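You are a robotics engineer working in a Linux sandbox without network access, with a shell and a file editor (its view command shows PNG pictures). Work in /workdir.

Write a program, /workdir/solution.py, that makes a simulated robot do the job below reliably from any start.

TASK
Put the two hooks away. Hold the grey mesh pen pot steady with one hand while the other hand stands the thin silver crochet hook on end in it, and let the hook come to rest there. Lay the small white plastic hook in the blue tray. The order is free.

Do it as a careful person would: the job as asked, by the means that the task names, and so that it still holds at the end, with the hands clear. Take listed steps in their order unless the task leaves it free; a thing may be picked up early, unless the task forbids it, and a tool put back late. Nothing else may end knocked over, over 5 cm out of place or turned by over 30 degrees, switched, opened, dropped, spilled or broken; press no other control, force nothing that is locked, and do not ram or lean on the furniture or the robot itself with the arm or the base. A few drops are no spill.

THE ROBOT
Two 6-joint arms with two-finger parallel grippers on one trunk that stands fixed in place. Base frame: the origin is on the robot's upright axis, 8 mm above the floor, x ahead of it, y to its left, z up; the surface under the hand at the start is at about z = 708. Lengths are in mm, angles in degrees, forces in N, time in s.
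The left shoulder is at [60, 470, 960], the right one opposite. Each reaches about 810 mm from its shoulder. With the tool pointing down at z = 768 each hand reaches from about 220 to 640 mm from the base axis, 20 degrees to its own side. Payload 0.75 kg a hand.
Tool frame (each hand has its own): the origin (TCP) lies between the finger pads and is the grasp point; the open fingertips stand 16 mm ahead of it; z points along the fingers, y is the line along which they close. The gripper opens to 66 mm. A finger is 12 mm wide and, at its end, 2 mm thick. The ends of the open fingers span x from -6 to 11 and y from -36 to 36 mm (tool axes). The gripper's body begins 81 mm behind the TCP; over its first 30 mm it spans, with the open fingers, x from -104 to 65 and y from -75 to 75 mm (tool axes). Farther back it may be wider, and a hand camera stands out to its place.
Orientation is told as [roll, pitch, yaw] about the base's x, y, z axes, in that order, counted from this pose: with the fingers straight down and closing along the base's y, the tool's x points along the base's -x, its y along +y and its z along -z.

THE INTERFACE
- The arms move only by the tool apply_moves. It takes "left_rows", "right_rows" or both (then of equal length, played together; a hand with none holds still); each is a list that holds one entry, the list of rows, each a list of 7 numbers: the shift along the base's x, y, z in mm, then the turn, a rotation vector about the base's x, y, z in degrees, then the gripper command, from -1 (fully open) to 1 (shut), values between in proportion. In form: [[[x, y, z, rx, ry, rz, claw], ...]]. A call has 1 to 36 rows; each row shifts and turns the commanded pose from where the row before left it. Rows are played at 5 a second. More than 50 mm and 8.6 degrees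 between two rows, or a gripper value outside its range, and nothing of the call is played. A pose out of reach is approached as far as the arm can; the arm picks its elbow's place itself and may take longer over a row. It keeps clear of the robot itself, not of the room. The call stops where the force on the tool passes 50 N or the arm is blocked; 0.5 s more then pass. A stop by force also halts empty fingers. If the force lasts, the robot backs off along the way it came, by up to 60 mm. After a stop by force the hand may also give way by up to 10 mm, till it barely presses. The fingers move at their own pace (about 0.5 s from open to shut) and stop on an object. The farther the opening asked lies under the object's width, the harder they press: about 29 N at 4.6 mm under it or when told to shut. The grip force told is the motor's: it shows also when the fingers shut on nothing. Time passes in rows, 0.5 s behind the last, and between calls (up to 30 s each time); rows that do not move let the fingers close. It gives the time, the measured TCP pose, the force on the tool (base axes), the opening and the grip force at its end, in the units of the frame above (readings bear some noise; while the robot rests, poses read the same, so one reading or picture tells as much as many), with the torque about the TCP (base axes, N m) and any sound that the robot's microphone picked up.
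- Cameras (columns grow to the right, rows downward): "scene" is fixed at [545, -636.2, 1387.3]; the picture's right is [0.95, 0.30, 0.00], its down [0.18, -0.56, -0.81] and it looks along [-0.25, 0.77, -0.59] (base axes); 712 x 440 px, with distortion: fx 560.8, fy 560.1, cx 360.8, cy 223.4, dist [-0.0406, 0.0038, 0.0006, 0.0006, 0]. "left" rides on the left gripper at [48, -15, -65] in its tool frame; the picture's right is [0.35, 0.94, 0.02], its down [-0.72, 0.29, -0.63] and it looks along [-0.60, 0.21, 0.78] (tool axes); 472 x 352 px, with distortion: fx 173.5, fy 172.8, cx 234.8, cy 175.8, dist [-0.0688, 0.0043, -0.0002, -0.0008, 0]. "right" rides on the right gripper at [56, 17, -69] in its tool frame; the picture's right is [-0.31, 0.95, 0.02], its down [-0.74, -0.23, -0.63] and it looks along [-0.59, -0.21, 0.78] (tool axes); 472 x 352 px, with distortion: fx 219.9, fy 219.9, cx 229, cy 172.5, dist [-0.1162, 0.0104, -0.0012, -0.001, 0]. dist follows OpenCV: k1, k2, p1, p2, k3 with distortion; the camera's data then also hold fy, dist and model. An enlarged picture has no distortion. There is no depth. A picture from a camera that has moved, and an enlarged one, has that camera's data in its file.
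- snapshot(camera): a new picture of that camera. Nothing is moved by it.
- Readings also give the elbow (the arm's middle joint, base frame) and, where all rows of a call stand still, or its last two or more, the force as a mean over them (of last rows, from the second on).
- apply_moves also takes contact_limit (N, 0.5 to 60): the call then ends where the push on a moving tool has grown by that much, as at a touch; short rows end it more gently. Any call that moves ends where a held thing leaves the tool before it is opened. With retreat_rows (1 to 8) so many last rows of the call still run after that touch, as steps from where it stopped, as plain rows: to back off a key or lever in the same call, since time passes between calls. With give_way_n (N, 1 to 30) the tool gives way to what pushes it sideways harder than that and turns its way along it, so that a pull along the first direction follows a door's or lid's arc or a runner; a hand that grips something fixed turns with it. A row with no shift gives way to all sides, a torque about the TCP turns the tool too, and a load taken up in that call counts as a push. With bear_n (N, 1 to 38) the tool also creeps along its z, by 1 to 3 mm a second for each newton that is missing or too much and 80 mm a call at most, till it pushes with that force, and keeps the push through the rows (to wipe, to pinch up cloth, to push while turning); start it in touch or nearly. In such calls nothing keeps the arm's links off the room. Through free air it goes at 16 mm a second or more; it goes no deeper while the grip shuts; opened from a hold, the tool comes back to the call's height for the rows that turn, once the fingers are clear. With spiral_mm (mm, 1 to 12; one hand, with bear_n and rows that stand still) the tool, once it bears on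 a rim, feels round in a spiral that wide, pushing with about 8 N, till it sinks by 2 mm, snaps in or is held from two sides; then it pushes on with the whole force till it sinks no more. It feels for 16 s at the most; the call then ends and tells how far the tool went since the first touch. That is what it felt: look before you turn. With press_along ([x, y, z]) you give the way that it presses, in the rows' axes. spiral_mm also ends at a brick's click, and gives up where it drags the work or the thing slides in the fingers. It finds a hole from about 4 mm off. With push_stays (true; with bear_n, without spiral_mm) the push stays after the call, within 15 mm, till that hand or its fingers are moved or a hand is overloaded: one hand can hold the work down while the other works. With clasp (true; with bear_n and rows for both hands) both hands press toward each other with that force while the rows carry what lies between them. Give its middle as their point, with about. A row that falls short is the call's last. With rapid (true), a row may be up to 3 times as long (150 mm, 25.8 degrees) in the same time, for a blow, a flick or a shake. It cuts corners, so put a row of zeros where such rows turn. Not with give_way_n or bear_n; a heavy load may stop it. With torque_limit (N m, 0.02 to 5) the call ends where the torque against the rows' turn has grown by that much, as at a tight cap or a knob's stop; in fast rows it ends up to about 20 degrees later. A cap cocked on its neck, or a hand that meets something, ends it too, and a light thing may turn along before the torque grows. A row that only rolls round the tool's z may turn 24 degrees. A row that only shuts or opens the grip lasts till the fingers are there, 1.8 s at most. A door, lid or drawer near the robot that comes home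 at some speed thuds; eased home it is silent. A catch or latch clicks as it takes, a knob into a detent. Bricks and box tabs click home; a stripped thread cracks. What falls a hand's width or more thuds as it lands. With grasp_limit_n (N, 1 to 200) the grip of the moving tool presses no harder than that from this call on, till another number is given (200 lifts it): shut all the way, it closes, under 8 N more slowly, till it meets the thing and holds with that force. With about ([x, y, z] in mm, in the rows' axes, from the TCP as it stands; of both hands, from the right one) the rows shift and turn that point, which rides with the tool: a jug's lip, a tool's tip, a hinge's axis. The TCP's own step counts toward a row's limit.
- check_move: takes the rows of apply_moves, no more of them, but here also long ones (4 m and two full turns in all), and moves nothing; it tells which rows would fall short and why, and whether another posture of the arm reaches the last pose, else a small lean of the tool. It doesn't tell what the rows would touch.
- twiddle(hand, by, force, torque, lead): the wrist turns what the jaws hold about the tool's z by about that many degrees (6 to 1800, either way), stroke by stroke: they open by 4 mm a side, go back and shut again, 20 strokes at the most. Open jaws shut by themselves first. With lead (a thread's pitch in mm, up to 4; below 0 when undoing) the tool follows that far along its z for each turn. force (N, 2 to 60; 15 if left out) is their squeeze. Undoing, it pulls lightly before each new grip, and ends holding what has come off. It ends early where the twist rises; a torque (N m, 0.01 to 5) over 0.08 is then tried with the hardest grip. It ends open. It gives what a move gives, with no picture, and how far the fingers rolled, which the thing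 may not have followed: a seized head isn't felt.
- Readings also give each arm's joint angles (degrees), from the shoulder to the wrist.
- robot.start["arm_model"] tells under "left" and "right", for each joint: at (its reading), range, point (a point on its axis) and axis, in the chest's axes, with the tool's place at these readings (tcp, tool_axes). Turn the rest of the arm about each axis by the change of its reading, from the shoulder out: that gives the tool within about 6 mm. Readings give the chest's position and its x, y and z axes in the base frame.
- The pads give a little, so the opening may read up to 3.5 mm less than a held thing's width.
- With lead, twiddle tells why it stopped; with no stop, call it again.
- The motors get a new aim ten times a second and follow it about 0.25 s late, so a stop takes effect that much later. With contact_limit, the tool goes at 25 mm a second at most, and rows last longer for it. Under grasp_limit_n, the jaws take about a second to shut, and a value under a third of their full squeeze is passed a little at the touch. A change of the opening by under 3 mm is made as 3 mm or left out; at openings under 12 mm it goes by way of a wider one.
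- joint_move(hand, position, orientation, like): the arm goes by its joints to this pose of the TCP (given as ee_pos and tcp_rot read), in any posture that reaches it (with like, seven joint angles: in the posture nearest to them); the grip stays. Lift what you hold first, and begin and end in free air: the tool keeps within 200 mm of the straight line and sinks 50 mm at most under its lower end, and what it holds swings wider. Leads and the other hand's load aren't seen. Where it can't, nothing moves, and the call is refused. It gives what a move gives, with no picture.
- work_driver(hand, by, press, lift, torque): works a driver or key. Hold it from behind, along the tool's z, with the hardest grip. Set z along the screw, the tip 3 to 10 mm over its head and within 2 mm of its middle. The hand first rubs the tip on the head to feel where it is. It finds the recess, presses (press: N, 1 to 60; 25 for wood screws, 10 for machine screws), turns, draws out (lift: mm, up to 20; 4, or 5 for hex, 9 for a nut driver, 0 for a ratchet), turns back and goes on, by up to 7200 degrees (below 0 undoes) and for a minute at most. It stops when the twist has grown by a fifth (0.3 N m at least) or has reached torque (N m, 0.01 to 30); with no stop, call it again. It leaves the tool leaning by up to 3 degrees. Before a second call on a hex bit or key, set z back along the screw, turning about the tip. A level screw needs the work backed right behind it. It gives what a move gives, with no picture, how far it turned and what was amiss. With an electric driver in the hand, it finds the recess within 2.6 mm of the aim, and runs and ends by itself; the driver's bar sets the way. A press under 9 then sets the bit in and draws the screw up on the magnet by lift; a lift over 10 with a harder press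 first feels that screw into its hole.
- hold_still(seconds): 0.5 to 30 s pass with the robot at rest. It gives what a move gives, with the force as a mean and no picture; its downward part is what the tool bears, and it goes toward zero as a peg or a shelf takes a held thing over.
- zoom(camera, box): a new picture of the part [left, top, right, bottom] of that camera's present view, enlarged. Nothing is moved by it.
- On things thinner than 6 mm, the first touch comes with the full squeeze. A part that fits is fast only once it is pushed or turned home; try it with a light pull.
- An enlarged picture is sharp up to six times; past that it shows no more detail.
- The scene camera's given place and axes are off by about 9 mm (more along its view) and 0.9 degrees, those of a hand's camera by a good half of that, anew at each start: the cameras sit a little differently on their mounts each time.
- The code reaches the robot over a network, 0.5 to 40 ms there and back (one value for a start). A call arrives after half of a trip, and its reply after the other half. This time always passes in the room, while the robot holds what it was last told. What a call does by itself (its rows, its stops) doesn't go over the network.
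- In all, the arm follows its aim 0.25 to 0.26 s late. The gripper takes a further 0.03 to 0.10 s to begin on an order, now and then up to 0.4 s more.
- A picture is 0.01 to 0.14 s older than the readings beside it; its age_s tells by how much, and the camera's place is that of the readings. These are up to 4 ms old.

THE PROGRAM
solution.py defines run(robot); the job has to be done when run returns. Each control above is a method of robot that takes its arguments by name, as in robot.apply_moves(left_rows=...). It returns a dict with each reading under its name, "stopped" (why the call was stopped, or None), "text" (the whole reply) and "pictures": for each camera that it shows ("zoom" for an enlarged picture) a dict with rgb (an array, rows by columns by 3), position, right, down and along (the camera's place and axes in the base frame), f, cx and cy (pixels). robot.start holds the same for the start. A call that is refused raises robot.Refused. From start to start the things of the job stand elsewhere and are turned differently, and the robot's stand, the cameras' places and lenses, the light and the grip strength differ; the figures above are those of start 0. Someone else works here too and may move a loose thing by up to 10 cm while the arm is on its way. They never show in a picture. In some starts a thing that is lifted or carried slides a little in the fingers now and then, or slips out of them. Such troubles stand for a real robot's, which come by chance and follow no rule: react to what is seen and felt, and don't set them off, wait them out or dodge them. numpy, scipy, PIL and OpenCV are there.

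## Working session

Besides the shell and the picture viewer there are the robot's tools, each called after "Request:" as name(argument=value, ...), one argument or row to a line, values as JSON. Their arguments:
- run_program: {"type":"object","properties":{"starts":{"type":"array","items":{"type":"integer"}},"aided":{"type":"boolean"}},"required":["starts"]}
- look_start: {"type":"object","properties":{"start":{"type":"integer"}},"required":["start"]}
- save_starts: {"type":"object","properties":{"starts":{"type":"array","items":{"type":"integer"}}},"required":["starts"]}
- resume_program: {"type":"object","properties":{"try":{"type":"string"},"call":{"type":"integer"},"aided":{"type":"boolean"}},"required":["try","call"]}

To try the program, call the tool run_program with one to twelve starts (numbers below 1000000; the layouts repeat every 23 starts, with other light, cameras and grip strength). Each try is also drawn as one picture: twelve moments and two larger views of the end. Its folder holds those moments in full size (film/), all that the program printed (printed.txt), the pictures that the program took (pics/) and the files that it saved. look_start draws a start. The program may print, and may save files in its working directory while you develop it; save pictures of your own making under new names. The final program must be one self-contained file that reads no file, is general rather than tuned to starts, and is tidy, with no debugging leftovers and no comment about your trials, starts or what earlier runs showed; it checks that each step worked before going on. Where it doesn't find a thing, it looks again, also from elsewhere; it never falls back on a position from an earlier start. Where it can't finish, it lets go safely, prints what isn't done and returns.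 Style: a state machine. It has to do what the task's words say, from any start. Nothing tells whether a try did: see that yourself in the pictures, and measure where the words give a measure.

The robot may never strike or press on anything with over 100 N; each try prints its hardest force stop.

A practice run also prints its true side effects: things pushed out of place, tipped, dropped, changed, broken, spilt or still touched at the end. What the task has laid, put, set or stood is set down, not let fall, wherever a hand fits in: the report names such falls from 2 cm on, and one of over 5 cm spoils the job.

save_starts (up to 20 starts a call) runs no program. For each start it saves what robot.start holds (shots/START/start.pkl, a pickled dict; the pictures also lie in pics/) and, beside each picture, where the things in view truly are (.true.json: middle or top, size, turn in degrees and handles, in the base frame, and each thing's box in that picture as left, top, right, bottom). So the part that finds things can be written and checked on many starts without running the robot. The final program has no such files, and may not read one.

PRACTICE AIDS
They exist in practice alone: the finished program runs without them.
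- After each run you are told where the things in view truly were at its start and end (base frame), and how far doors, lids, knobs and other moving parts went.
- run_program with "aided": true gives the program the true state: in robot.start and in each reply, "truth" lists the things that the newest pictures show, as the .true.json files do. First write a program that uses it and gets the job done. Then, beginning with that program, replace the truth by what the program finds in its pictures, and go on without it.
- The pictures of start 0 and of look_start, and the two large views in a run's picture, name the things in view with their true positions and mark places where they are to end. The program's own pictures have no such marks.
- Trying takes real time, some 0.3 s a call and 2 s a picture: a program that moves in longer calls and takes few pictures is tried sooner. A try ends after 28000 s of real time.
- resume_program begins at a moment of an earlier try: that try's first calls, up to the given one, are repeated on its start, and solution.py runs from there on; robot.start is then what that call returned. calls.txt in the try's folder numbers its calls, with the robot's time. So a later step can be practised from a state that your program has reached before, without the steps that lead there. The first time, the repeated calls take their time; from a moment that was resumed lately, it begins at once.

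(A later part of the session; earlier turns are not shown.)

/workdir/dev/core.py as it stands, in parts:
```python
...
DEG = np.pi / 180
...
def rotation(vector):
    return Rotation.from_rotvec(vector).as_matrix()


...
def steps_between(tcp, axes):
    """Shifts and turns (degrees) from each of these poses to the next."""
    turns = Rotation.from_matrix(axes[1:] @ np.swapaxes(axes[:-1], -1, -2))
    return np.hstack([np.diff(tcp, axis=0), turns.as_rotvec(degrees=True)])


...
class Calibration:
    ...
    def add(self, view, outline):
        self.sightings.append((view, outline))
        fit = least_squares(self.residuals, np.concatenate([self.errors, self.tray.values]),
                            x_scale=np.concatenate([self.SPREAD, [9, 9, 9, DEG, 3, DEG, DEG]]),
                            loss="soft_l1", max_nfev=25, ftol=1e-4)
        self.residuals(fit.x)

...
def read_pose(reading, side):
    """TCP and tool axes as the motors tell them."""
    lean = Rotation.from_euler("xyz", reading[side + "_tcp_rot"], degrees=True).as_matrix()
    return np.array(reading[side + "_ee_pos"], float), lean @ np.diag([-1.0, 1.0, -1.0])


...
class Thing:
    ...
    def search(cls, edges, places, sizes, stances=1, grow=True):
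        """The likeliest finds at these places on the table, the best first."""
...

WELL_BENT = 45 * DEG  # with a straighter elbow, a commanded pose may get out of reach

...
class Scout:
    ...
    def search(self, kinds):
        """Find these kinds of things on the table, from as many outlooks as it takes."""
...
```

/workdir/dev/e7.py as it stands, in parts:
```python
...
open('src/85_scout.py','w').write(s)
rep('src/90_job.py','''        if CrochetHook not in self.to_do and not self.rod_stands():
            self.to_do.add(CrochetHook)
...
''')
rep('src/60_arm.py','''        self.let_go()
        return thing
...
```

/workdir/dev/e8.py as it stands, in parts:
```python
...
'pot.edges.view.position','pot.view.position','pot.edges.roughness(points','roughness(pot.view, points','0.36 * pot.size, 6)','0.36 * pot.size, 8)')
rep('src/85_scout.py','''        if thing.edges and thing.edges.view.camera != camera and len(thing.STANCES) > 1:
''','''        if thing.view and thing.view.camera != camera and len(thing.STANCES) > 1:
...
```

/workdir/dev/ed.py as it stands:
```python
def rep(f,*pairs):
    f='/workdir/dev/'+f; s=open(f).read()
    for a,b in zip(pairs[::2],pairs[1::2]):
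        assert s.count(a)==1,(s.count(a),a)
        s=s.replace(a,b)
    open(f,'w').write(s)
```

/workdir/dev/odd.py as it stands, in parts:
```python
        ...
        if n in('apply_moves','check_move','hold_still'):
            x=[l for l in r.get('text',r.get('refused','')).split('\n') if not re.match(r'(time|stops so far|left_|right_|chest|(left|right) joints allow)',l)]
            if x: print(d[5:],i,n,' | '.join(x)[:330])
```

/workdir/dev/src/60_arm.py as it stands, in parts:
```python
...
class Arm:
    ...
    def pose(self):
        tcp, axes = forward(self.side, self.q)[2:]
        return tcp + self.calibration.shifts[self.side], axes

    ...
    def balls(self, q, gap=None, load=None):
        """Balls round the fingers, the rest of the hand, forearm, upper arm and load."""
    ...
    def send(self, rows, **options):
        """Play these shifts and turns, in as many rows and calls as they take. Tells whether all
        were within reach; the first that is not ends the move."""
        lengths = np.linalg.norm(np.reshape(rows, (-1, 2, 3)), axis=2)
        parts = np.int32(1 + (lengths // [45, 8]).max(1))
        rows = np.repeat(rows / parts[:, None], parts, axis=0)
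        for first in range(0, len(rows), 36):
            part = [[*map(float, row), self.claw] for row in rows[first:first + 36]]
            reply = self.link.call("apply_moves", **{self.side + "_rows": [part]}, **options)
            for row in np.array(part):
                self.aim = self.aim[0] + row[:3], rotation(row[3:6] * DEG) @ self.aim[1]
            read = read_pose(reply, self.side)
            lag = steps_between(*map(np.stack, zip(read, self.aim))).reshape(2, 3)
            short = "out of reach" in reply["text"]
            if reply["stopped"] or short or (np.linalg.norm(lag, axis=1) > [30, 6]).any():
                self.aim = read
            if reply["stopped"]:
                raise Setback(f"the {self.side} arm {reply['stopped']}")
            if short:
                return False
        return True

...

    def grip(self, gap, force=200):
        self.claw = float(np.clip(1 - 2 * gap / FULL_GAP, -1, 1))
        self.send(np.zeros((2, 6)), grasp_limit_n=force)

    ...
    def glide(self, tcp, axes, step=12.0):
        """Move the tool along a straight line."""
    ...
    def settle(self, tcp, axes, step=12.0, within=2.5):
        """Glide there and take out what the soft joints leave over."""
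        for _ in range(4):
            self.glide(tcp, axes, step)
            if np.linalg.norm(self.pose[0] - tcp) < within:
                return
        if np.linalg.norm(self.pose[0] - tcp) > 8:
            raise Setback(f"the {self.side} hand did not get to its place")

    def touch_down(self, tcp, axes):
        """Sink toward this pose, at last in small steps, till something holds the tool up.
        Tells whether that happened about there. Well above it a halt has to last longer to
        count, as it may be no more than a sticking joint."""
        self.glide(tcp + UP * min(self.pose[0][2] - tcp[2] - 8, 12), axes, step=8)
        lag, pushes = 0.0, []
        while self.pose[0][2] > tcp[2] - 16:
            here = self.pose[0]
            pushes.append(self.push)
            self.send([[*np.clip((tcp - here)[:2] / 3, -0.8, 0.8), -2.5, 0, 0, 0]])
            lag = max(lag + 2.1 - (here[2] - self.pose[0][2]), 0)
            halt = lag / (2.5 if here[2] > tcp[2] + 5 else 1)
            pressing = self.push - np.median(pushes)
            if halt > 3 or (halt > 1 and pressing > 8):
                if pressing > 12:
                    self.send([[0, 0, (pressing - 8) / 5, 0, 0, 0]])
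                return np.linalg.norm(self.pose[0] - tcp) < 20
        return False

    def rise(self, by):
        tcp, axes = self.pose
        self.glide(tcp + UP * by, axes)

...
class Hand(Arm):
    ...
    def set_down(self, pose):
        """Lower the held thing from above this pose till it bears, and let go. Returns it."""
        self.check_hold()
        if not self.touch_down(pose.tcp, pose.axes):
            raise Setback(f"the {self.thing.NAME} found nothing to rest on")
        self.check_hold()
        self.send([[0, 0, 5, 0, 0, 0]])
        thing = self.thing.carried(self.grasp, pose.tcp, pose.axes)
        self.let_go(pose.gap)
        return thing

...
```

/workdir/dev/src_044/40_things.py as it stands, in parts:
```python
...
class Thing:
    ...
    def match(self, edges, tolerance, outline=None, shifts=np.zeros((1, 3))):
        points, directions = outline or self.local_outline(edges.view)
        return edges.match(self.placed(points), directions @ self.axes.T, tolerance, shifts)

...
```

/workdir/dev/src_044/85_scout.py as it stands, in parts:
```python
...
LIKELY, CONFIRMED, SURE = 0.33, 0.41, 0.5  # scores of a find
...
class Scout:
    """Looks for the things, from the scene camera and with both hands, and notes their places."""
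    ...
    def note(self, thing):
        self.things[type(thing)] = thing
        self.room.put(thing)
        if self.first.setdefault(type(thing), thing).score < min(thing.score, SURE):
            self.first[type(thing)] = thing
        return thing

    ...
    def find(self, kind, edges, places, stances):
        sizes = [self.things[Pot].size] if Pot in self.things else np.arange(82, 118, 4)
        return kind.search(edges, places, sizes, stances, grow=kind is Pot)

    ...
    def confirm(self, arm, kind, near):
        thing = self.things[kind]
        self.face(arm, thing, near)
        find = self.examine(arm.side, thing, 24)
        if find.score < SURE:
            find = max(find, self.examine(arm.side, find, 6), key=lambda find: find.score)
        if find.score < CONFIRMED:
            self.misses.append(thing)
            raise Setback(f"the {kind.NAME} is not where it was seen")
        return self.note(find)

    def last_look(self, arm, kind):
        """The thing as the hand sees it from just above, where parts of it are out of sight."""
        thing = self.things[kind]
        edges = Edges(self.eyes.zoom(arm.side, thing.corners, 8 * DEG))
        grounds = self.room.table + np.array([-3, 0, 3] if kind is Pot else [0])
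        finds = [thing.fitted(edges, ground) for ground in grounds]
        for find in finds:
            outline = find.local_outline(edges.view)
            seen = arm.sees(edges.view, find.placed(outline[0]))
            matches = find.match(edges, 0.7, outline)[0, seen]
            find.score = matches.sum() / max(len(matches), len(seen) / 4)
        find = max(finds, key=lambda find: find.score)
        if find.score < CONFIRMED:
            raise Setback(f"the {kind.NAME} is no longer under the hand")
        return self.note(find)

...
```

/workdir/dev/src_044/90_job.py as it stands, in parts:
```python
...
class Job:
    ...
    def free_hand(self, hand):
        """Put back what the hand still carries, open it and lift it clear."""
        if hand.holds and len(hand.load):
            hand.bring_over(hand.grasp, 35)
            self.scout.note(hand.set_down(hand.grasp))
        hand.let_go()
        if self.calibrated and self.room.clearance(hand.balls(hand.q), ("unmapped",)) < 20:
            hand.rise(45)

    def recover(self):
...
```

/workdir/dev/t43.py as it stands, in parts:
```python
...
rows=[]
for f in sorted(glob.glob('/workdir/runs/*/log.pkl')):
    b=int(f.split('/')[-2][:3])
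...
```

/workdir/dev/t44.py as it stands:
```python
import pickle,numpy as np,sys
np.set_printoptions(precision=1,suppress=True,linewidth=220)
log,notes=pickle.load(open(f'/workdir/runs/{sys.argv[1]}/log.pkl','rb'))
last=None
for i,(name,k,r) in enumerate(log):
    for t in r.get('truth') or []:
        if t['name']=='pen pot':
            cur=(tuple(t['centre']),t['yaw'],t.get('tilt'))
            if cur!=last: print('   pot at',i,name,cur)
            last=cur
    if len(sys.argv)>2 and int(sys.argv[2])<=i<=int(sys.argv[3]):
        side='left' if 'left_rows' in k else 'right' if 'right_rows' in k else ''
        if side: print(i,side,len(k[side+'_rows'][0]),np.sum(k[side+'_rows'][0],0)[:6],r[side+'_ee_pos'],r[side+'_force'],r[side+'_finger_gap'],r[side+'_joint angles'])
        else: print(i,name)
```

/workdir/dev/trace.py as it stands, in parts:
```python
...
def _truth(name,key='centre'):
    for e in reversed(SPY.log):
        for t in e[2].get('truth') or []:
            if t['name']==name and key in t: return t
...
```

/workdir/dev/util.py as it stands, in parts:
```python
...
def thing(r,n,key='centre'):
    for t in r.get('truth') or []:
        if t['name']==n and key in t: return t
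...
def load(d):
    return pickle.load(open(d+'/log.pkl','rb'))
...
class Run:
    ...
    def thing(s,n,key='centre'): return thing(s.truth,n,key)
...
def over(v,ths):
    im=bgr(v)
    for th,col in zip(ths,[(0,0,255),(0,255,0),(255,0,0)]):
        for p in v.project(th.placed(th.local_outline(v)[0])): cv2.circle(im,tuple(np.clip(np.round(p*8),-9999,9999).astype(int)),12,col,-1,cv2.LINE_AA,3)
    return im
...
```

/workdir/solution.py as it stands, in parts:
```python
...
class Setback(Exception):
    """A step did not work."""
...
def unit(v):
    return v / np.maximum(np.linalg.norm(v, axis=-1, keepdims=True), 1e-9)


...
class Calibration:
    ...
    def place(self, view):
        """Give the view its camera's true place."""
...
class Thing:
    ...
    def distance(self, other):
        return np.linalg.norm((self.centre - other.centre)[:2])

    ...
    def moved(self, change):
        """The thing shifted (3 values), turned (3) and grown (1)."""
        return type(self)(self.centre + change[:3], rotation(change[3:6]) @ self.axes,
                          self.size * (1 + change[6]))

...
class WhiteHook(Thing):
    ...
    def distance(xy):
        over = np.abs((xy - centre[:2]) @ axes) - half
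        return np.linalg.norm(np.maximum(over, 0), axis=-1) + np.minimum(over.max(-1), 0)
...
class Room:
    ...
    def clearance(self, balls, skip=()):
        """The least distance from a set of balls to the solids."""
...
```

```bash
cd /workdir/dev; python3 t44.py 047_start3104 119 134 | sed -n 2,30p | cut -c1-200; grep touch_down ../runs/047_start3104/out.txt | cut -c1-220
cat > t45.py <<'EOF'
# shift between the confirming look and the last look, with scores and true errors
import glob,re,numpy as np
rows={}
for f in sorted(glob.glob('/workdir/runs/*/out.txt')):
    if int(f.split('/')[-2][:3])<13: continue
    prev=None
    for l in open(f):
        m=re.match(r'\[(\d+)\] (confirm|last_look) \w+ (\w+) .*?<[a-z ]+\[([^\]]*)\].* sc([\d.]+) (?:err \[([^\]]*)\])?',l)
        if not m: continue
        c=np.array(m[4].split(),float)
        if m[2]=='confirm': prev=c
        elif prev is not None:
            e=np.linalg.norm(np.array(m[6].split(),float)[:2]) if m[6] else np.nan
            rows.setdefault(m[3],[]).append((round(np.linalg.norm((c-prev)[:2]),1),float(m[5]),round(e,1),f.split('/')[-2],m[1]))
for k,v in rows.items():
    v.sort(); d=np.array([x[0] for x in v]); s=np.array([x[1] for x in v])
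    print(k,len(v),'shift pct',np.percentile(d,[50,90,99]).round(1),'score pct',np.percentile(s,[0,2,10,50]).round(2))
    print('  farthest',v[-5:]); print('  weakest',sorted(v,key=lambda x:x[1])[:4])
EOF
python3 t45.py | sed 's/np.float64//g'; sed -n 44,48p src/40_things.py; sed -n 74,97p src/40_things.py
```

```text
119 left 1 [ 1.3  0.7 10.3 -0.1 -1.   0. ] [654.7, 293.3, 910.6] [3.7, -1.0, -3.5] 28.1 [11.8, 41.3, 0.0, 60.3, 18.3, 54.9, -40.0]
   pot at 120 apply_moves ((628.0, 267.0, 868.0), 79.0, 3)
120 left 2 [0. 0. 0. 0. 0. 0.] [655.0, 294.6, 910.9] [18.8, -3.4, 0.1] 4.8 [11.6, 41.3, 0.0, 60.3, 18.7, 54.8, -40.4]
   pot at 121 apply_moves ((629.0, 268.0, 881.0), 79.0, 3)
121 left 2 [ 2.1  0.4 20.3  0.1 -0.6  0. ] [657.0, 295.2, 923.3] [-1.7, -1.2, -8.5] 4.8 [11.6, 41.3, 0.0, 57.9, 17.7, 57.3, -39.4]
   pot at 122 apply_moves ((477.0, 70.0, 892.0), 79.0, 3)
122 left 27 [-155.9 -199.9    4.7   -0.9   -0.2   -0.5] [504.2, 96.7, 935.3] [17.2, -12.3, -2.3] 4.8 [39.5, 28.5, 0.0, 78.1, 2.2, 44.3, -6.6]
   pot at 123 apply_moves ((478.0, 71.0, 891.0), 80.0, 4)
123 left 1 [ 2.9  4.  -3.2 -1.2  0.6  0.4] [504.8, 97.8, 933.6] [16.9, -13.5, -2.0] 4.8 [39.1, 28.4, 0.0, 78.6, 3.5, 43.6, -7.2]
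   pot at 124 apply_moves ((477.0, 71.0, 883.0), 79.0, 4)
124 left 2 [ -0.5   0.3 -19.1   0.6   0.7  -0.2] [503.9, 99.0, 925.4] [9.1, -8.6, 0.4] 4.8 [38.9, 28.4, 0.0, 80.5, 4.4, 41.2, -8.2]
   pot at 125 apply_moves ((478.0, 71.0, 883.0), 79.0, 4)
125 left 1 [ 0.2 -0.5 -2.5  0.   0.   0. ] [504.4, 98.7, 925.2] [4.1, -5.0, 0.9] 4.8 [38.9, 28.4, 0.0, 80.7, 4.5, 40.8, -8.3]
   pot at 126 apply_moves ((478.0, 70.0, 883.0), 79.0, 4)
126 left 1 [ 0.1 -0.4 -2.5  0.   0.   0. ] [504.9, 98.4, 925.6] [1.2, -1.9, 1.0] 4.8 [38.9, 28.4, 0.0, 80.7, 4.5, 40.6, -8.3]
   pot at 127 apply_moves ((479.0, 70.0, 883.0), 80.0, 4)
127 left 1 [-0.1 -0.3 -2.5  0.   0.   0. ] [505.5, 98.0, 925.2] [4.3, -4.9, 3.2] 4.8 [38.9, 28.4, 0.0, 80.8, 4.5, 40.2, -8.3]
   pot at 128 apply_moves ((479.0, 70.0, 882.0), 80.0, 4)
128 left 1 [-0.3 -0.2 -2.5  0.   0.   0. ] [505.7, 98.0, 923.9] [4.8, -3.2, 3.7] 4.8 [38.9, 28.4, 0.0, 81.1, 4.5, 39.6, -8.2]
   pot at 129 apply_moves ((480.0, 70.0, 881.0), 80.0, 4)
129 left 1 [-0.4 -0.2 -2.5  0.   0.   0. ] [506.1, 97.9, 923.6] [3.3, -1.9, 4.4] 4.8 [38.9, 28.4, 0.0, 81.3, 4.5, 39.3, -8.2]
   pot at 130 apply_moves ((479.0, 70.0, 881.0), 80.0, 4)
130 left 1 [0. 0. 5. 0. 0. 0.] [505.1, 98.5, 923.1] [-7.7, 6.2, -2.3] 4.8 [38.9, 28.4, 0.0, 81.3, 4.5, 39.7, -8.3]
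   pot at 131 apply_moves ((474.0, 75.0, 866.0), 61.0, 0)
131 left 2 [0. 0. 0. 0. 0. 0.] [504.9, 98.3, 923.1] [-2.1, 1.8, -0.3] 13.8 [38.9, 28.4, 0.0, 81.3, 4.6, 39.7, -8.3]
132 left 2 [0. 0. 0. 0. 0. 0.] [504.7, 98.0, 923.1] [-0.4, 0.4, -0.8] 18.9 [38.9, 28.4, 0.0, 81.3, 4.7, 39.7, -8.4]
133 left 2 [0. 0. 0. 0. 0. 0.] [505.0, 98.4, 923.1] [-2.5, 1.7, -1.5] 27.9 [38.9, 28.4, 0.0, 81.3, 4.5, 39.7, -8.3]
134 left 8 [ 3.1 -0.5 75.5 -0.7 -1.5  0.3] [509.4, 96.1, 977.4] [1.7, -0.5, -7.2] 27.9 [38.9, 26.9, 0.0, 72.9, 3.2, 50.2, -6.7]
   pot at 154 apply_moves ((482.0, 74.0, 866.0), 50.0, 0)
[90] touch_down True off [2.1 0.2 1.5] steps [3.7 3.7 1.  4.2 2.5 2.6 3.8 0.4 0.1] F [5.2 3.8 3.8 3.7 3.5 3.2 2.9 2.8 4.4 7.8]
[129] touch_down True off [1.6 0.4 8.2] steps [ 8.2  0.2 -0.4  0.4  1.3  0.3] F [0.4 0.9 1.  3.2 3.7 4.4]
[173] touch_down True off [-0.1  0.6 -2.8] steps [13.1  2.8  2.2  3.7  1.5  3.1  1.1  0.2 -0.  -0. ] F [ 5.1  4.9  5.4  5.3  5.6  5.6  8.8 12.3 18.2 17.1]
[192] touch_down True off [ 0.4 -1.   1.8] steps [ 6.   2.5  1.2  3.4  2.2  2.4  1.6  2.9 -0.   0.1] F [3.9 3.2 3.4 4.1 3.7 3.9 4.  4.  4.2 4.9 6.5]
[240] touch_down True off [ 0.6 -1.6  1.4] steps [ 7.6  2.2  2.1  2.9  0.8 -0. ] F [4.2 4.8 5.3 4.6 7.5 8. ]
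WhiteHook 85 shift pct [ 0.6  1.5 12.3] score pct [0.51 0.58 0.73 0.83]
  farthest [((5.7), 0.57, (7.9), '014_start22', '126'), ((7.1), 0.59, (10.0), '014_start22', '175'), ((8.9), 0.79, (13.0), '014_start8', '66'), ((12.2), 0.73, (14.9), '014_start22', '93'), ((12.7), 0.69, (9.5), '014_start22', '156')]
  weakest [((4.5), 0.51, (1.0), '014_start22', '240'), ((5.7), 0.57, (7.9), '014_start22', '126'), ((7.1), 0.59, (10.0), '014_start22', '175'), ((1.1), 0.66, (2.4), '047_start45', '67')]
Pot 121 shift pct [1.1 3.1 8. ] score pct [0.44 0.57 0.6  0.68]
  farthest [((4.0), 0.72, (2.5), '030_start2007', '172'), ((4.4), 0.57, (6.5), '017_start49', '124'), ((4.5), 0.6, (3.3), '025_start59', '133'), ((8.9), 0.66, (8.6), '047_start3104', '147'), ((38.5), 0.44, (18.2), '047_start68', '103')]
  weakest [((38.5), 0.44, (18.2), '047_start68', '103'), ((2.8), 0.53, (5.1), '014_start9', '207'), ((0.6), 0.57, (4.1), '025_start57', '767'), ((1.5), 0.57, (3.7), '015_start11', '108')]
CrochetHook 97 shift pct [1.6 3.3 5.7] score pct [0.54 0.56 0.66 0.74]
  farthest [((4.3), 0.89, (0.3), '015_start13', '115'), ((5.1), 0.66, (5.9), '014_start8', '192'), ((5.6), 0.85, (2.9), '025_start59', '144'), ((5.7), 0.73, (1.7), '017_start48', '113'), ((6.7), 0.65, (6.5), '047_start3105', '142')]
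  weakest [((1.8), 0.54, (0.9), '015_start16', '113'), ((2.1), 0.54, (4.6), '014_start6', '136'), ((1.1), 0.56, (2.6), '042_start1019', '175'), ((1.4), 0.58, (1.5), '027_start64', '121')]
        return np.append(self.centre[:2], self.bottom)

    def distance(self, other):
        return np.linalg.norm((self.centre - other.centre)[:2])

                - self.CLUTTER_COST * (np.sqrt(clutter) + 1 - pale))

    def moved(self, change):
        """The thing shifted (3 values), turned (3) and grown (1)."""
        return type(self)(self.centre + change[:3], rotation(change[3:6]) @ self.axes,
                          self.size * (1 + change[6]))

    def fitted(self, edges, ground, grow=False):
        """The thing, on a ground of this height, moved onto its edges in the picture."""
        ways = np.diag([2, 2, 2, 3 * DEG, 3 * DEG, 3 * DEG, 0.03])
        ways[6, 2] = 0.03 * (self.centre[2] - self.bottom)
        ways = ways[[True, True, False, False, False, len(self.YAWS) > 1, grow]]
        thing = self.moved(np.eye(7)[2] * (ground - self.bottom))
        near = places_round(np.zeros(3), 11, 1.0)
        thing.centre += near[thing.match(edges, 1.0, shifts=near).mean(1).argmax()]
        for tolerance in (1.4, 0.8):
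            outline = thing.local_outline(edges.view)
            best = climb(lambda v: thing.moved(v @ ways).match(edges, tolerance, outline).mean(),
                         np.zeros(len(ways)), tolerance / 2)
            thing = thing.moved(best @ ways)
        thing.score, thing.view = thing.rate(edges), edges.view
        return thing

    @classmethod
```

```bash
cd /workdir/dev; cat > t46.py <<'EOF'
# how far the reading lags the summed command, without any resetting except at stops
import pickle,glob,numpy as np
from core import *
np.set_printoptions(precision=1,suppress=True,linewidth=200)
worst=[];odd=set()
for f in sorted(glob.glob('/workdir/runs/*/log.pkl')):
    name_=f.split('/')[-2]
    if int(name_[:3])<10: continue
    try: log,notes=pickle.load(open(f,'rb'))
    except Exception as e: continue
    if log[0][2].get('time',1)>0: continue
    for side in('right','left'):
        aim=read_pose(log[0][2],side);w=(0,0,0)
        for i,(name,k,r) in enumerate(log):
            if side+'_rows' in k and 'text' in r and name=='apply_moves':
                for row in np.array(k[side+'_rows'][0]): aim=aim[0]+row[:3],rotation(row[3:6]*DEG)@aim[1]
                read=read_pose(r,side)
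                for l in r['text'].splitlines():
                    if not l.startswith(('left_','right_','chest','time')) and 'joints allow' not in l: odd.add(__import__('re').sub(r'[\d.]+','#',l)[:140])
                if r['stopped'] or 'out of reach' in r['text']: aim=read
                lag=np.linalg.norm(steps_between(*map(np.stack,zip(read,aim))).reshape(2,3),axis=1)
                w=max(w,(round(lag[0],1),round(lag[1],1),i))
        worst.append((*w,side,name_))
worst.sort()
print(len(worst));[print(w) for w in worst[-12:]]
[print(o) for o in odd]
EOF
python3 t46.py | sed 's/np.float64//g'; echo; grep -H touch_down ../runs/0[2-4]*/out.txt | python3 -c "
import sys,re
for l in sys.stdin:
    off=re.search(r'off \[([^\]]*)\]',l)[1].split()
    if float(off[2])>4.5: print(re.sub(' +',' ',l[8:].strip().replace('/out.txt',''))[:190])
" | tail -22; cat faults.py | head -50
```

```text
190
((34.0), (3.8), 151, 'left', '025_start53')
((34.8), (2.8), 129, 'left', '017_start55')
((35.0), (3.6), 135, 'left', '015_start14')
((35.3), (4.5), 154, 'left', '030_start2002')
((35.5), (2.6), 187, 'right', '017_start45')
((36.2), (2.7), 263, 'right', '047_start45')
((37.9), (2.5), 122, 'left', '013_start0')
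((38.6), (3.5), 163, 'left', '014_start7')
((38.8), (3.0), 144, 'left', '017_start47')
((39.4), (3.6), 232, 'left', '014_start9')
((47.5), (4.3), 830, 'left', '012_start2')
((75.0), (9.0), 110, 'left', '047_start68')
stopped in row # (left hand): the held thing left the tool; the commanded pose is now the measured one
right hand out of reach, approached as far as the arm can: row # (row #: the arm is stretched; short by # mm and # degrees)
stopped in row # (left hand): the force on the tool passed its limit at # N (the readings are from after the stop); the commanded pose is no
left hand out of reach, approached as far as the arm can: row # (row #: the arm is stretched; short by # mm and # degrees)
heard: thud
right hand out of reach, approached as far as the arm can: row # (row #: the arm would meet the other arm; short by # mm and # degrees)
stopped in row # (right hand): the force on the tool passed its limit at # N (the readings are from after the stop) (hand on the other arm);
left hand out of reach, approached as far as the arm can: row # (row #: the arm would meet the other arm; short by # mm and # degrees)
stops so far: #, the hardest at # N

025_start60:[100] touch_down True off [-1.3 -0.7 12.8] steps [2.4 0.5 0.5] F [1.5 2.5 2.9 2.1]
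026_start68:[252] touch_down True off [-0.3 -2.1 12.4] steps [ 4.6 0.2 -0. ] F [5.9 7.8 9.6]
029_start1006:[86] touch_down True off [ 1.4 -1. 5.3] steps [ 3.3 2.6 3.1 1.8 2.2 0.6 -0. ] F [ 4.6 5.2 6.6 5.2 5. 6.5 9.2 12.2]
030_start2000:[149] touch_down True off [0.5 2.3 7.2] steps [ 7.3 1.2 -0.4] F [1.2 1.8 1.9]
030_start2001:[79] touch_down True off [ 0.5 -2.9 11.4] steps [-0.4 0.3] F [5.4 4.7 5. ]
030_start2004:[100] touch_down True off [-0.1 -0.9 6.4] steps [2.9 2.2 1.2 0.1] F [ 5.8 6.3 6.1 9.1 15. ]
042_start1014:[150] touch_down True off [1. 0.6 5.1] steps [ 3.8 5.9 1.9 4.3 1.3 -0.2 0.3 0.1 0.1] F [4.9 3.7 3.2 4.9 3. 5.6 6.9 6.5 7.9 8.6]
042_start2004:[206] touch_down True off [ 0.4 -0.5 6.4] steps [ 3.1 3.6 4.4 2.6 5.4 1.2 0.2 -0. 0.1 -0. ] F [6.2 5.4 4.9 4.4 5.5 4.5 5.6 6.3 6.1 7.5 8.4]
042_start275903:[219] touch_down True off [ 0.9 -2.2 11.5] steps [2.4 2.3 0.1 0.3 0.2 0.1] F [ 7.1 7.5 8.5 9.8 12.5 14.5 14.9]
042_start60:[82] touch_down True off [ 0.4 -0.5 6.4] steps [ 0.8 -0. 0.8 2.5 0.2 0.2] F [1.3 2.1 2.4 4.4 3.5 4.1 5.5]
047_start3104:[129] touch_down True off [1.6 0.4 8.2] steps [ 8.2 0.2 -0.4 0.4 1.3 0.3] F [0.4 0.9 1. 3.2 3.7 4.4]
047_start68:[147] touch_down True off [1.1 0.2 8.9] steps [ 8.3 -0. -0. -0. 0.2] F [ 8.3 10.4 8.2 9. 13.6]

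def _fault():
    t=[t for t in SPY.log[0][2]['truth'] if t['name']=='pen pot'][0]['centre']
    known={'back':(282,-87),'white':(393,-62),'stand':(241,41),'tray':(363,46)}
    return min(known,key=lambda k:np.hypot(known[k][0]-t[0],known[k][1]-t[1]))
_ch=Job.choose
def _ch2(s):
    r=_ch(s)
    if r is State.HOLD_POT and _fault()=='back' and not hasattr(s,'_f'):
        s._f=1; rod=s.things[CrochetHook]; f=rod.moved(np.array([-60,-50,0,0,0,0.7,0])); f.score=1; s.scout.first[CrochetHook]=f; say('FAULT back'); return State.LAY_BACK_CROCHET_HOOK
    return r
Job.choose=_ch2
_lw=Job.lay_white_hook
def _lw2(s):
    if _fault()=='white' and not hasattr(s,'_f'):
        s._f=1; h=s.worker; tcp,ax=h.pose; h.glide(tcp+UP*10,ax@turn('y',0.5)); h.grip(30); h.rise(20); h.grip(0); say('FAULT white')
    return _lw(s)
Job.lay_white_hook=_lw2
_st=Job.stand_crochet_hook
def _st2(s):
    if _fault()=='stand': say('FAULT stand'); raise NoWay('injected')
    if _fault()=='tray' and not hasattr(s,'_f'):
        s._f=1; h=s.worker; h.rise(10); tcp,ax=h.pose; d=s.scout.tray.place+[10,25,0]-h.thing.centre; d[2]=0; h.glide(tcp+d,ax); h.grip(30); h.rise(30); h.grip(0); say('FAULT tray')
    return _st(s)
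Job.stand_crochet_hook=_st2
```

```bash
cd /workdir/dev; cat > t47.py <<'EOF'
import pickle,glob,numpy as np,sys
from core import *
np.set_printoptions(precision=0,suppress=True,linewidth=200)
for name_,side,a,b in (('047_start45','right',150,275),('030_start2002','left',140,165),('025_start53','left',140,160)):
    log,notes=pickle.load(open(f'/workdir/runs/{name_}/log.pkl','rb'))
    aim=read_pose(log[0][2],side);print(name_)
    for i,(name,k,r) in enumerate(log):
        if side+'_rows' in k and 'text' in r and name=='apply_moves':
            for row in np.array(k[side+'_rows'][0]): aim=aim[0]+row[:3],rotation(row[3:6]*DEG)@aim[1]
            read=read_pose(r,side)
            if r['stopped'] or 'out of reach' in r['text']: aim=read
            if a<=i<=b: print(f'{i}:{len(k[side+"_rows"][0])}',aim[0]-read[0],f'z{read[0][2]:.0f}',end=' | ')
    print()
EOF
python3 t47.py | sed 's/  */ /g; s/\. / /g; s/\.\]/]/g'
```

```text
047_start45
199:18 [-0 5 7] z995 | 200:1 [-0 5 7] z995 | 202:21 [-1 3 -1] z942 | 203:1 [ 1 5 24] z944 | 204:1 [ 0 4 30] z946 | 205:1 [-0 3 34] z946 | 206:1 [-1 2 33] z951 | 208:2 [-1 2 32] z952 | 209:2 [ 2 -0 0] z950 | 210:2 [1 2 3] z934 | 211:1 [0 5 8] z934 | 212:6 [0 2 1] z916 | 213:1 [3 1 2] z912 | 214:2 [ 3 -0 2] z912 | 260:2 [2 1 3] z911 | 261:2 [2 1 2] z912 | 262:2 [1 1 2] z912 | 263:6 [ 0 2 36] z942 | 264:19 [-2 -2 -2] z1056 | 265:2 [-1 -1 -2] z1056 | 
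030_start2002
140:1 [ 1 -1 -6] z829 | 141:1 [ 1 -1 -7] z828 | 142:1 [ 0 -1 -7] z825 | 143:1 [ 0 -1 -7] z822 | 144:1 [ 0 -1 -7] z820 | 145:1 [ 0 -1 -9] z820 | 146:1 [ 0 -1 -8] z820 | 147:2 [-0 -2 -9] z820 | 148:5 [ 8 -0 3] z852 | 149:36 [ 1 -2 7] z1054 | 150:2 [ 1 -2 6] z1050 | 151:1 [ 1 4 21] z1057 | 152:1 [-1 4 27] z1056 | 153:1 [-6 2 31] z1056 | 154:1 [-6 2 35] z1058 | 157:17 [-1 -1 -1] z960 | 158:1 [-0 -2 2] z955 | 159:1 [ 2 -2 6] z948 | 160:1 [ 2 -2 7] z945 | 161:1 [ 2 -2 5] z945 | 162:1 [ 1 -2 6] z941 | 163:1 [ 2 -2 7] z938 | 164:1 [ 2 -1 6] z936 | 165:1 [ 3 -1 7] z933 | 
025_start53
140:1 [ 0 -2 -2] z862 | 141:2 [ 1 0 -3] z850 | 142:1 [ 1 1 -3] z848 | 143:1 [ 2 -0 -1] z844 | 144:1 [ 3 0 -2] z843 | 145:1 [ 4 -0 -2] z840 | 146:1 [ 4 -1 -3] z839 | 147:1 [ 5 -1 -6] z839 | 148:2 [ 5 -1 -6] z839 | 149:5 [ 7 -2 23] z860 | 150:27 [-5 2 30] z1041 | 151:5 [-4 4 34] z1062 | 152:1 [-4 5 31] z1068 | 155:17 [1 0 0] z973 | 156:1 [ 2 -0 4] z967 | 157:1 [ 3 -1 4] z964 | 158:1 [ 2 -1 6] z960 | 159:1 [ 3 -2 6] z957 | 160:1 [ 3 -2 7] z954 | 
```

```bash
cd /workdir/dev; python3 - <<'EOF'
from ed import rep
rep('src/60_arm.py',
'''            read = read_pose(reply, self.side)
            lag = steps_between(*map(np.stack, zip(read, self.aim))).reshape(2, 3)
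            short = "out of reach" in reply["text"]
            if reply["stopped"] or short or (np.linalg.norm(lag, axis=1) > [30, 6]).any():
                self.aim = read
''','''            short = "out of reach" in reply["text"]
            if reply["stopped"] or short:
                self.aim = read_pose(reply, self.side)
''',
'''    def grip(self, gap, force=200):''','''    def relax(self):
        """Stop pressing: bring the commanded pose to where the tool is."""
        read = read_pose(self.link.reading, self.side)
        self.send(steps_between(*map(np.stack, zip(self.aim, read))))

    def grip(self, gap, force=200):''',
'''        """Glide there and take out what the soft joints leave over."""
        for _ in range(4):
            self.glide(tcp, axes, step)
            if np.linalg.norm(self.pose[0] - tcp) < within:
                return
        if np.linalg.norm(self.pose[0] - tcp) > 8:
            raise Setback(f"the {self.side} hand did not get to its place")
''','''        """Glide there and take out what the soft joints leave over. If more is left than they
        account for, something is in the way."""
        for most in (np.inf, 12, 12, 8):
            self.glide(tcp, axes, step)
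            left = np.linalg.norm(self.pose[0] - tcp)
            if left < within:
                return
            if left > most:
                self.relax()
                raise Setback(f"the {self.side} hand did not get to its place")
''',
'''    def touch_down(self, tcp, axes):
        """Sink toward this pose, at last in small steps, till something holds the tool up.
        Tells whether that happened about there. Well above it a halt has to last longer to
        count, as it may be no more than a sticking joint."""
''','''    def touch_down(self, tcp, axes, firmly=False):
        """Sink toward this pose, at last in small steps, till something holds the tool up.
        Tells whether that happened about there. A halt may be no more than a sticking joint,
        so well above the pose, or with firmly, it has to last much longer to count."""
''',
'''            lag = max(lag + 2.1 - (here[2] - self.pose[0][2]), 0)
            halt = lag / (2.5 if here[2] > tcp[2] + 5 else 1)
            pressing = self.push - np.median(pushes)
            if halt > 3 or (halt > 1 and pressing > 8):
                if pressing > 12:
                    self.send([[0, 0, (pressing - 8) / 5, 0, 0, 0]])
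''','''            missing = 2.1 - (here[2] - self.pose[0][2])
            lag = lag + missing if missing > 0 else 0.0
            patience = 16 if firmly or here[2] > tcp[2] + 5 else 3
            pressing = self.push - np.median(pushes)
            if lag > patience or (lag > 1 and pressing > 8):
                excess = max(lag - 6, (pressing - 8) / 5)
                if excess > 0.8:
                    self.send([[0, 0, excess, 0, 0, 0]])
''',
'''        if not self.touch_down(pose.tcp, pose.axes):
            raise Setback(f"the {self.thing.NAME} found''','''        if not self.touch_down(pose.tcp, pose.axes, firmly=isinstance(self.thing, Pot)):
            raise Setback(f"the {self.thing.NAME} found''')
rep('src/85_scout.py',
'''        """The thing as the hand sees it from just above, where parts of it are out of sight."""
''','''        """The thing as the hand sees it from just above, where parts of it are out of sight.
        It has to show nearly as well as before, and at about the same place."""
''',
'''        if find.score < CONFIRMED:
            raise Setback(f"the {kind.NAME} is no longer under the hand")''',
'''        if find.score < np.clip(0.7 * thing.score, CONFIRMED, SURE) or find.distance(thing) > 14:
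            raise Setback(f"the {kind.NAME} is no longer under the hand")''')
rep('src/90_job.py',
'''        if self.calibrated and self.room.clearance(hand.balls(hand.q), ("unmapped",)) < 20:
            hand.rise(45)
''','''        for by in (45, 30, 15):
            if self.calibrated and self.room.clearance(hand.balls(hand.q), ("unmapped",)) < 20:
                with contextlib.suppress(NoWay):
                    hand.rise(by)
''')
EOF
python3 build.py final; python3 lint.py /workdir/solution.py
cat > faults2.py <<'EOF'
# once per try: the first grasp of the pot is aimed 14 mm off, so that a finger lands on the rim
_ll=Scout.last_look
def _ll2(s,arm,kind):
    r=_ll(s,arm,kind)
    if kind is Pot and not hasattr(s,'_f') and _truth('pen pot') and INJECT():
        s._f=1; say('FAULT rim'); d=unit((r.centre-arm.pose[0])*[1,1,0])*15
        f=r.moved(np.r_[-d,0,0,0,0]); f.score=r.score; f.view=r.view; return s.note(f)
    return r
Scout.last_look=_ll2
def INJECT():
    return True
EOF
python3 build.py devlog trace faults2
```

```text
undefined set()
unused ['__getitem__', '__lt__']
unused attrs []
unknown self attrs set()
long [] lines 2047
```

Request:
run_program(
  starts=[3104,68,3102,3101],
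  aided=true,
)

```text
start 3104: the program ran to its end; ended at 431 s after 309 calls; force stops 0; side effects: none; picture: runs/048_start3104/film.png
truly, at the start (base frame, mm): pen pot middle [626.0, 269.0, 866.0], turned 75.0 degrees; crochet hook middle [403.0, 573.0, 817.0], turned -2.0 degrees; pot top [626.0, 269.0, 818.0], turned 75.0 degrees; white printed hook middle [355.0, 481.0, 830.0], turned -153.0 degrees; blue parts tray top [541.0, 416.0, 817.0], turned -79.0 degrees; blue parts tray middle [541.0, 416.0, 828.0], turned 11.0 degrees; kitchen scale tare button middle [634.0, 505.0, 835.0], slid to -0.0 (shut 0.0, open 2.0); press plug middle [694.0, 373.0, 859.0], turned 7.0 degrees
truly, at the end (base frame, mm): pen pot middle [626.0, 271.0, 866.0], turned 70.0 degrees; crochet hook middle [625.0, 270.0, 871.0], turned -118.0 degrees; pot top [626.0, 271.0, 818.0], turned 70.0 degrees; white printed hook middle [540.0, 413.0, 834.0], turned -153.0 degrees; blue parts tray top [545.0, 416.0, 817.0], turned -80.0 degrees; blue parts tray middle [545.0, 416.0, 828.0], turned 10.0 degrees
truly, parts that move: kitchen scale tare button slides from 0 (shut) to 2 (open) mm: -0 at the start, -0 to -0 on the way, -0 at the end; press handle slides from 0 (shut) to 47 (open) mm: -0 at the start, -0 to -0 on the way, -0 at the end; press heater switch turns from -12 (shut) to 12 (open) degrees: -12 at the start, -12 to -12 on the way, -12 at the end; brass insert slides from 0 (shut) to 6 (open) mm: 0 at the start, 0 to 0 on the way, 0 at the end; dryer start key slides from 0 (shut) to 2 (open) mm: -0 at the start, -0 to -0 on the way, -0 at the end; dryer heat dial turns from 0 (shut) to 90 (open) degrees: 0 at the start, 0 to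 0 on the way, 0 at the end
Setback in FETCH_POT: the left hand did not get to its place.
Setback in HOLD_POT: the pen pot is no longer under the hand.

start 68: the program ran to its end; ended at 668 s after 483 calls; force stops 0; side effects: none; picture: runs/048_start68/film.png
truly, at the start (base frame, mm): pen pot middle [626.0, 269.0, 866.0], turned 75.0 degrees; crochet hook middle [403.0, 573.0, 817.0], turned -2.0 degrees; pot top [626.0, 269.0, 818.0], turned 75.0 degrees; white printed hook middle [355.0, 481.0, 830.0], turned -153.0 degrees; blue parts tray top [541.0, 416.0, 817.0], turned -79.0 degrees; blue parts tray middle [541.0, 416.0, 828.0], turned 11.0 degrees; kitchen scale tare button middle [634.0, 505.0, 835.0], slid to -0.0 (shut 0.0, open 2.0)
truly, at the end (base frame, mm): pen pot middle [636.0, 273.0, 866.0], turned 76.0 degrees; crochet hook middle [622.0, 293.0, 879.0], turned -105.0 degrees; pot top [636.0, 273.0, 818.0], turned 76.0 degrees; white printed hook middle [542.0, 414.0, 834.0], turned -153.0 degrees; blue parts tray top [541.0, 416.0, 817.0], turned -79.0 degrees; blue parts tray middle [541.0, 416.0, 828.0], turned 11.0 degrees
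truly, parts that move: kitchen scale tare button slides from 0 (shut) to 2 (open) mm: -0 at the start, -0 to -0 on the way, -0 at the end; press heater switch turns from -12 (shut) to 12 (open) degrees: -12 at the start, -12 to -12 on the way, -12 at the end; press handle slides from 0 (shut) to 47 (open) mm: -0 at the start, -0 to -0 on the way, -0 at the end; brass insert slides from 0 (shut) to 6 (open) mm: 0 at the start, 0 to 0 on the way, 0 at the end; dryer start key slides from 0 (shut) to 2 (open) mm: -0 at the start, -0 to -0 on the way, -0 at the end; dryer lid turns from 0 (shut) to 100 (open) degrees: -0 at the start, -0 to -0 on the way, -0 at the end; dryer heat dial turns from 0 (shut) to 90 (open) degrees: 0 at the start, 0 to 0 on the way, 0 at the end
Setback in FETCH_POT: the left hand did not get to its place.
Setback in HOLD_POT: the pen pot is no longer under the hand.
Setback in PICK_CROCHET_HOOK: the crochet hook is not where it was seen.
Setback in STAND_CROCHET_HOOK: the left arm stopped in row 6 (left hand): the held thing left the tool; the commanded pose is now the measured one.
Setback in RETURN_POT: the left hand did not get to its place.

start 3102: the program ran to its end; ended at 276 s after 172 calls; force stops 0; side effects: none; picture: runs/048_start3102/film.png
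truly, at the start (base frame, mm): pen pot middle [393.0, -62.0, 834.0], turned 159.0 degrees; crochet hook middle [397.0, 460.0, 789.0], turned 25.0 degrees; pot top [393.0, -62.0, 790.0], turned 159.0 degrees; white printed hook middle [264.0, 276.0, 801.0], turned 130.0 degrees; blue parts tray top [430.0, 213.0, 789.0], turned 171.0 degrees; press heater switch middle [564.0, -7.0, 821.0], turned to -12.0 degrees (shut -12.0, open 12.0); blue parts tray middle [430.0, 213.0, 800.0], turned -99.0 degrees; plate cleaner bottle trigger middle [544.0, 560.0, 973.0], turned to -0.0 degrees (shut 0.0, open 20.0); kitchen scale tare button middle [508.0, 328.0, 806.0], slid to -0.0 (shut 0.0, open 2.0); press handle middle [637.0, -87.0, 934.0], slid to -0.0 (shut 0.0, open 46.0); plate cleaner bottle middle [512.0, 560.0, 902.0], turned -179.0 degrees; press cord middle [593.0, 90.0, 807.0]; press plug middle [581.0, 195.0, 829.0], turned 2.0 degrees; insert press middle [626.0, -67.0, 897.0], turned 2.0 degrees; blue mounting block middle [563.0, -193.0, 796.0], turned 2.0 degrees; kitchen scale middle [597.0, 385.0, 795.0], turned -90.0 degrees
truly, at the end (base frame, mm): pen pot middle [389.0, -69.0, 834.0], turned 154.0 degrees; crochet hook middle [388.0, -68.0, 839.0], turned -76.0 degrees; pot top [389.0, -69.0, 790.0], turned 154.0 degrees; white printed hook middle [431.0, 212.0, 805.0], turned 130.0 degrees; blue parts tray top [431.0, 212.0, 789.0], turned 171.0 degrees; blue parts tray middle [431.0, 212.0, 800.0], turned -99.0 degrees; kitchen scale tare button middle [508.0, 328.0, 806.0], slid to -0.0 (shut 0.0, open 2.0); plate cleaner bottle middle [512.0, 560.0, 902.0], turned -179.0 degrees; plate cleaner bottle trigger middle [544.0, 560.0, 973.0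], turned to -0.0 degrees (shut 0.0, open 20.0); press plug middle [581.0, 195.0, 829.0], turned 2.0 degrees; dryer start key middle [577.0, -252.0, 829.0], slid to -0.0 (shut 0.0, open 2.0); kitchen scale middle [597.0, 385.0, 795.0], turned -90.0 degrees
truly, parts that move: press heater switch turns from -12 (shut) to 12 (open) degrees: -12 at the start, -12 to -12 on the way, -12 at the end; plate cleaner bottle trigger turns from 0 (shut) to 20 (open) degrees: -0 at the start, -0 to -0 on the way, -0 at the end; kitchen scale tare button slides from 0 (shut) to 2 (open) mm: -0 at the start, -0 to -0 on the way, -0 at the end; press handle slides from 0 (shut) to 46 (open) mm: -0 at the start, -0 to -0 on the way, -0 at the end; dryer start key slides from 0 (shut) to 2 (open) mm: -0 at the start, -0 to -0 on the way, -0 at the end; dryer heat dial turns from 0 (shut) to 90 (open) degrees: 0 at the start, 0 to 0 on the way, 0 at the end; dryer lid turns from 0 (shut) to 100 (open) degrees: -0 at the start, -0 to -0 on the way, -0 at the end; brass insert slides from 0 (shut) to 5 (open) mm: 0 at the start, 0 to 0 on the way, 0 at the end

start 3101: the program ran to its end; ended at 270 s after 185 calls; force stops 0; side effects: none; picture: runs/048_start3101/film.png
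truly, at the start (base frame, mm): pen pot middle [282.0, -87.0, 784.0], turned -130.0 degrees; crochet hook middle [374.0, 400.0, 739.0], turned 135.0 degrees; pot top [282.0, -87.0, 740.0], turned -130.0 degrees; white printed hook middle [304.0, 221.0, 751.0], turned 89.0 degrees; blue parts tray top [384.0, 144.0, 739.0], turned -95.0 degrees; plate cleaner bottle trigger middle [539.0, 469.0, 909.0], turned to -0.0 degrees (shut 0.0, open 20.0); plate cleaner bottle middle [510.0, 463.0, 844.0], turned -169.0 degrees; press heater switch middle [460.0, -75.0, 768.0], turned to -12.0 degrees (shut -12.0, open 12.0); press handle middle [516.0, -158.0, 873.0], slid to -0.0 (shut 0.0, open 43.0); press plug middle [502.0, 108.0, 776.0], turned -6.0 degrees; press cord middle [499.0, 10.0, 755.0]; blue parts tray middle [384.0, 144.0, 749.0], turned -5.0 degrees; lid middle [602.0, 415.0, 773.0], turned -112.0 degrees; kitchen scale tare button middle [477.0, 236.0, 754.0], slid to -0.0 (shut 0.0, open 2.0); kitchen scale middle [564.0, 279.0, 745.0], turned -96.0 degrees; bed glue pot middle [602.0, 415.0, 756.0], turned -112.0 degrees
truly, at the end (base frame, mm): pen pot middle [291.0, -11.0, 784.0], turned -133.0 degrees; crochet hook middle [291.0, -9.0, 789.0], turned -165.0 degrees; pot top [291.0, -11.0, 740.0], turned -133.0 degrees; white printed hook middle [386.0, 143.0, 754.0], turned 89.0 degrees; blue parts tray top [384.0, 144.0, 739.0], turned -95.0 degrees; plate cleaner bottle trigger middle [539.0, 469.0, 909.0], turned to -0.0 degrees (shut 0.0, open 20.0); plate cleaner bottle middle [510.0, 463.0, 844.0], turned -169.0 degrees; kitchen scale tare button middle [477.0, 236.0, 754.0], slid to -0.0 (shut 0.0, open 2.0); lid middle [602.0, 415.0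, 773.0], turned -112.0 degrees; bed glue pot middle [602.0, 415.0, 756.0], turned -112.0 degrees; dryer heat dial middle [426.0, -425.0, 786.0], turned to 0.0 degrees (shut 0.0, open 90.0); dryer start key middle [439.0, -301.0, 776.0], slid to -0.0 (shut 0.0, open 1.0); kitchen scale middle [564.0, 279.0, 745.0], turned -96.0 degrees; teal glue applicator middle [589.0, 546.0, 770.0], turned -42.0 degrees; brass insert middle [434.0, -246.0, 757.0], slid to 0.0 (shut 0.0, open 5.0); blue mounting block middle [434.0, -246.0, 746.0], turned -6.0 degrees
truly, parts that move: plate cleaner bottle trigger turns from 0 (shut) to 20 (open) degrees: -0 at the start, -0 to -0 on the way, -0 at the end; press heater switch turns from -12 (shut) to 12 (open) degrees: -12 at the start, -12 to -12 on the way, -12 at the end; press handle slides from 0 (shut) to 43 (open) mm: -0 at the start, -0 to -0 on the way, -0 at the end; kitchen scale tare button slides from 0 (shut) to 2 (open) mm: -0 at the start, -0 to -0 on the way, -0 at the end; dryer start key slides from 0 (shut) to 1 (open) mm: -0 at the start, -0 to -0 on the way, -0 at the end; dryer heat dial turns from 0 (shut) to 90 (open) degrees: 0 at the start, 0 to 0 on the way, 0 at the end; dryer lid turns from 0 (shut) to 100 (open) degrees: -0 at the start, -0 to -0 on the way, -0 at the end; light strip switch turns from -12 (shut) to 12 (open) degrees: 12 at the start, 12 to 12 on the way, 12 at the end
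Setback in HOLD_POT: the pen pot is no longer under the hand.
```

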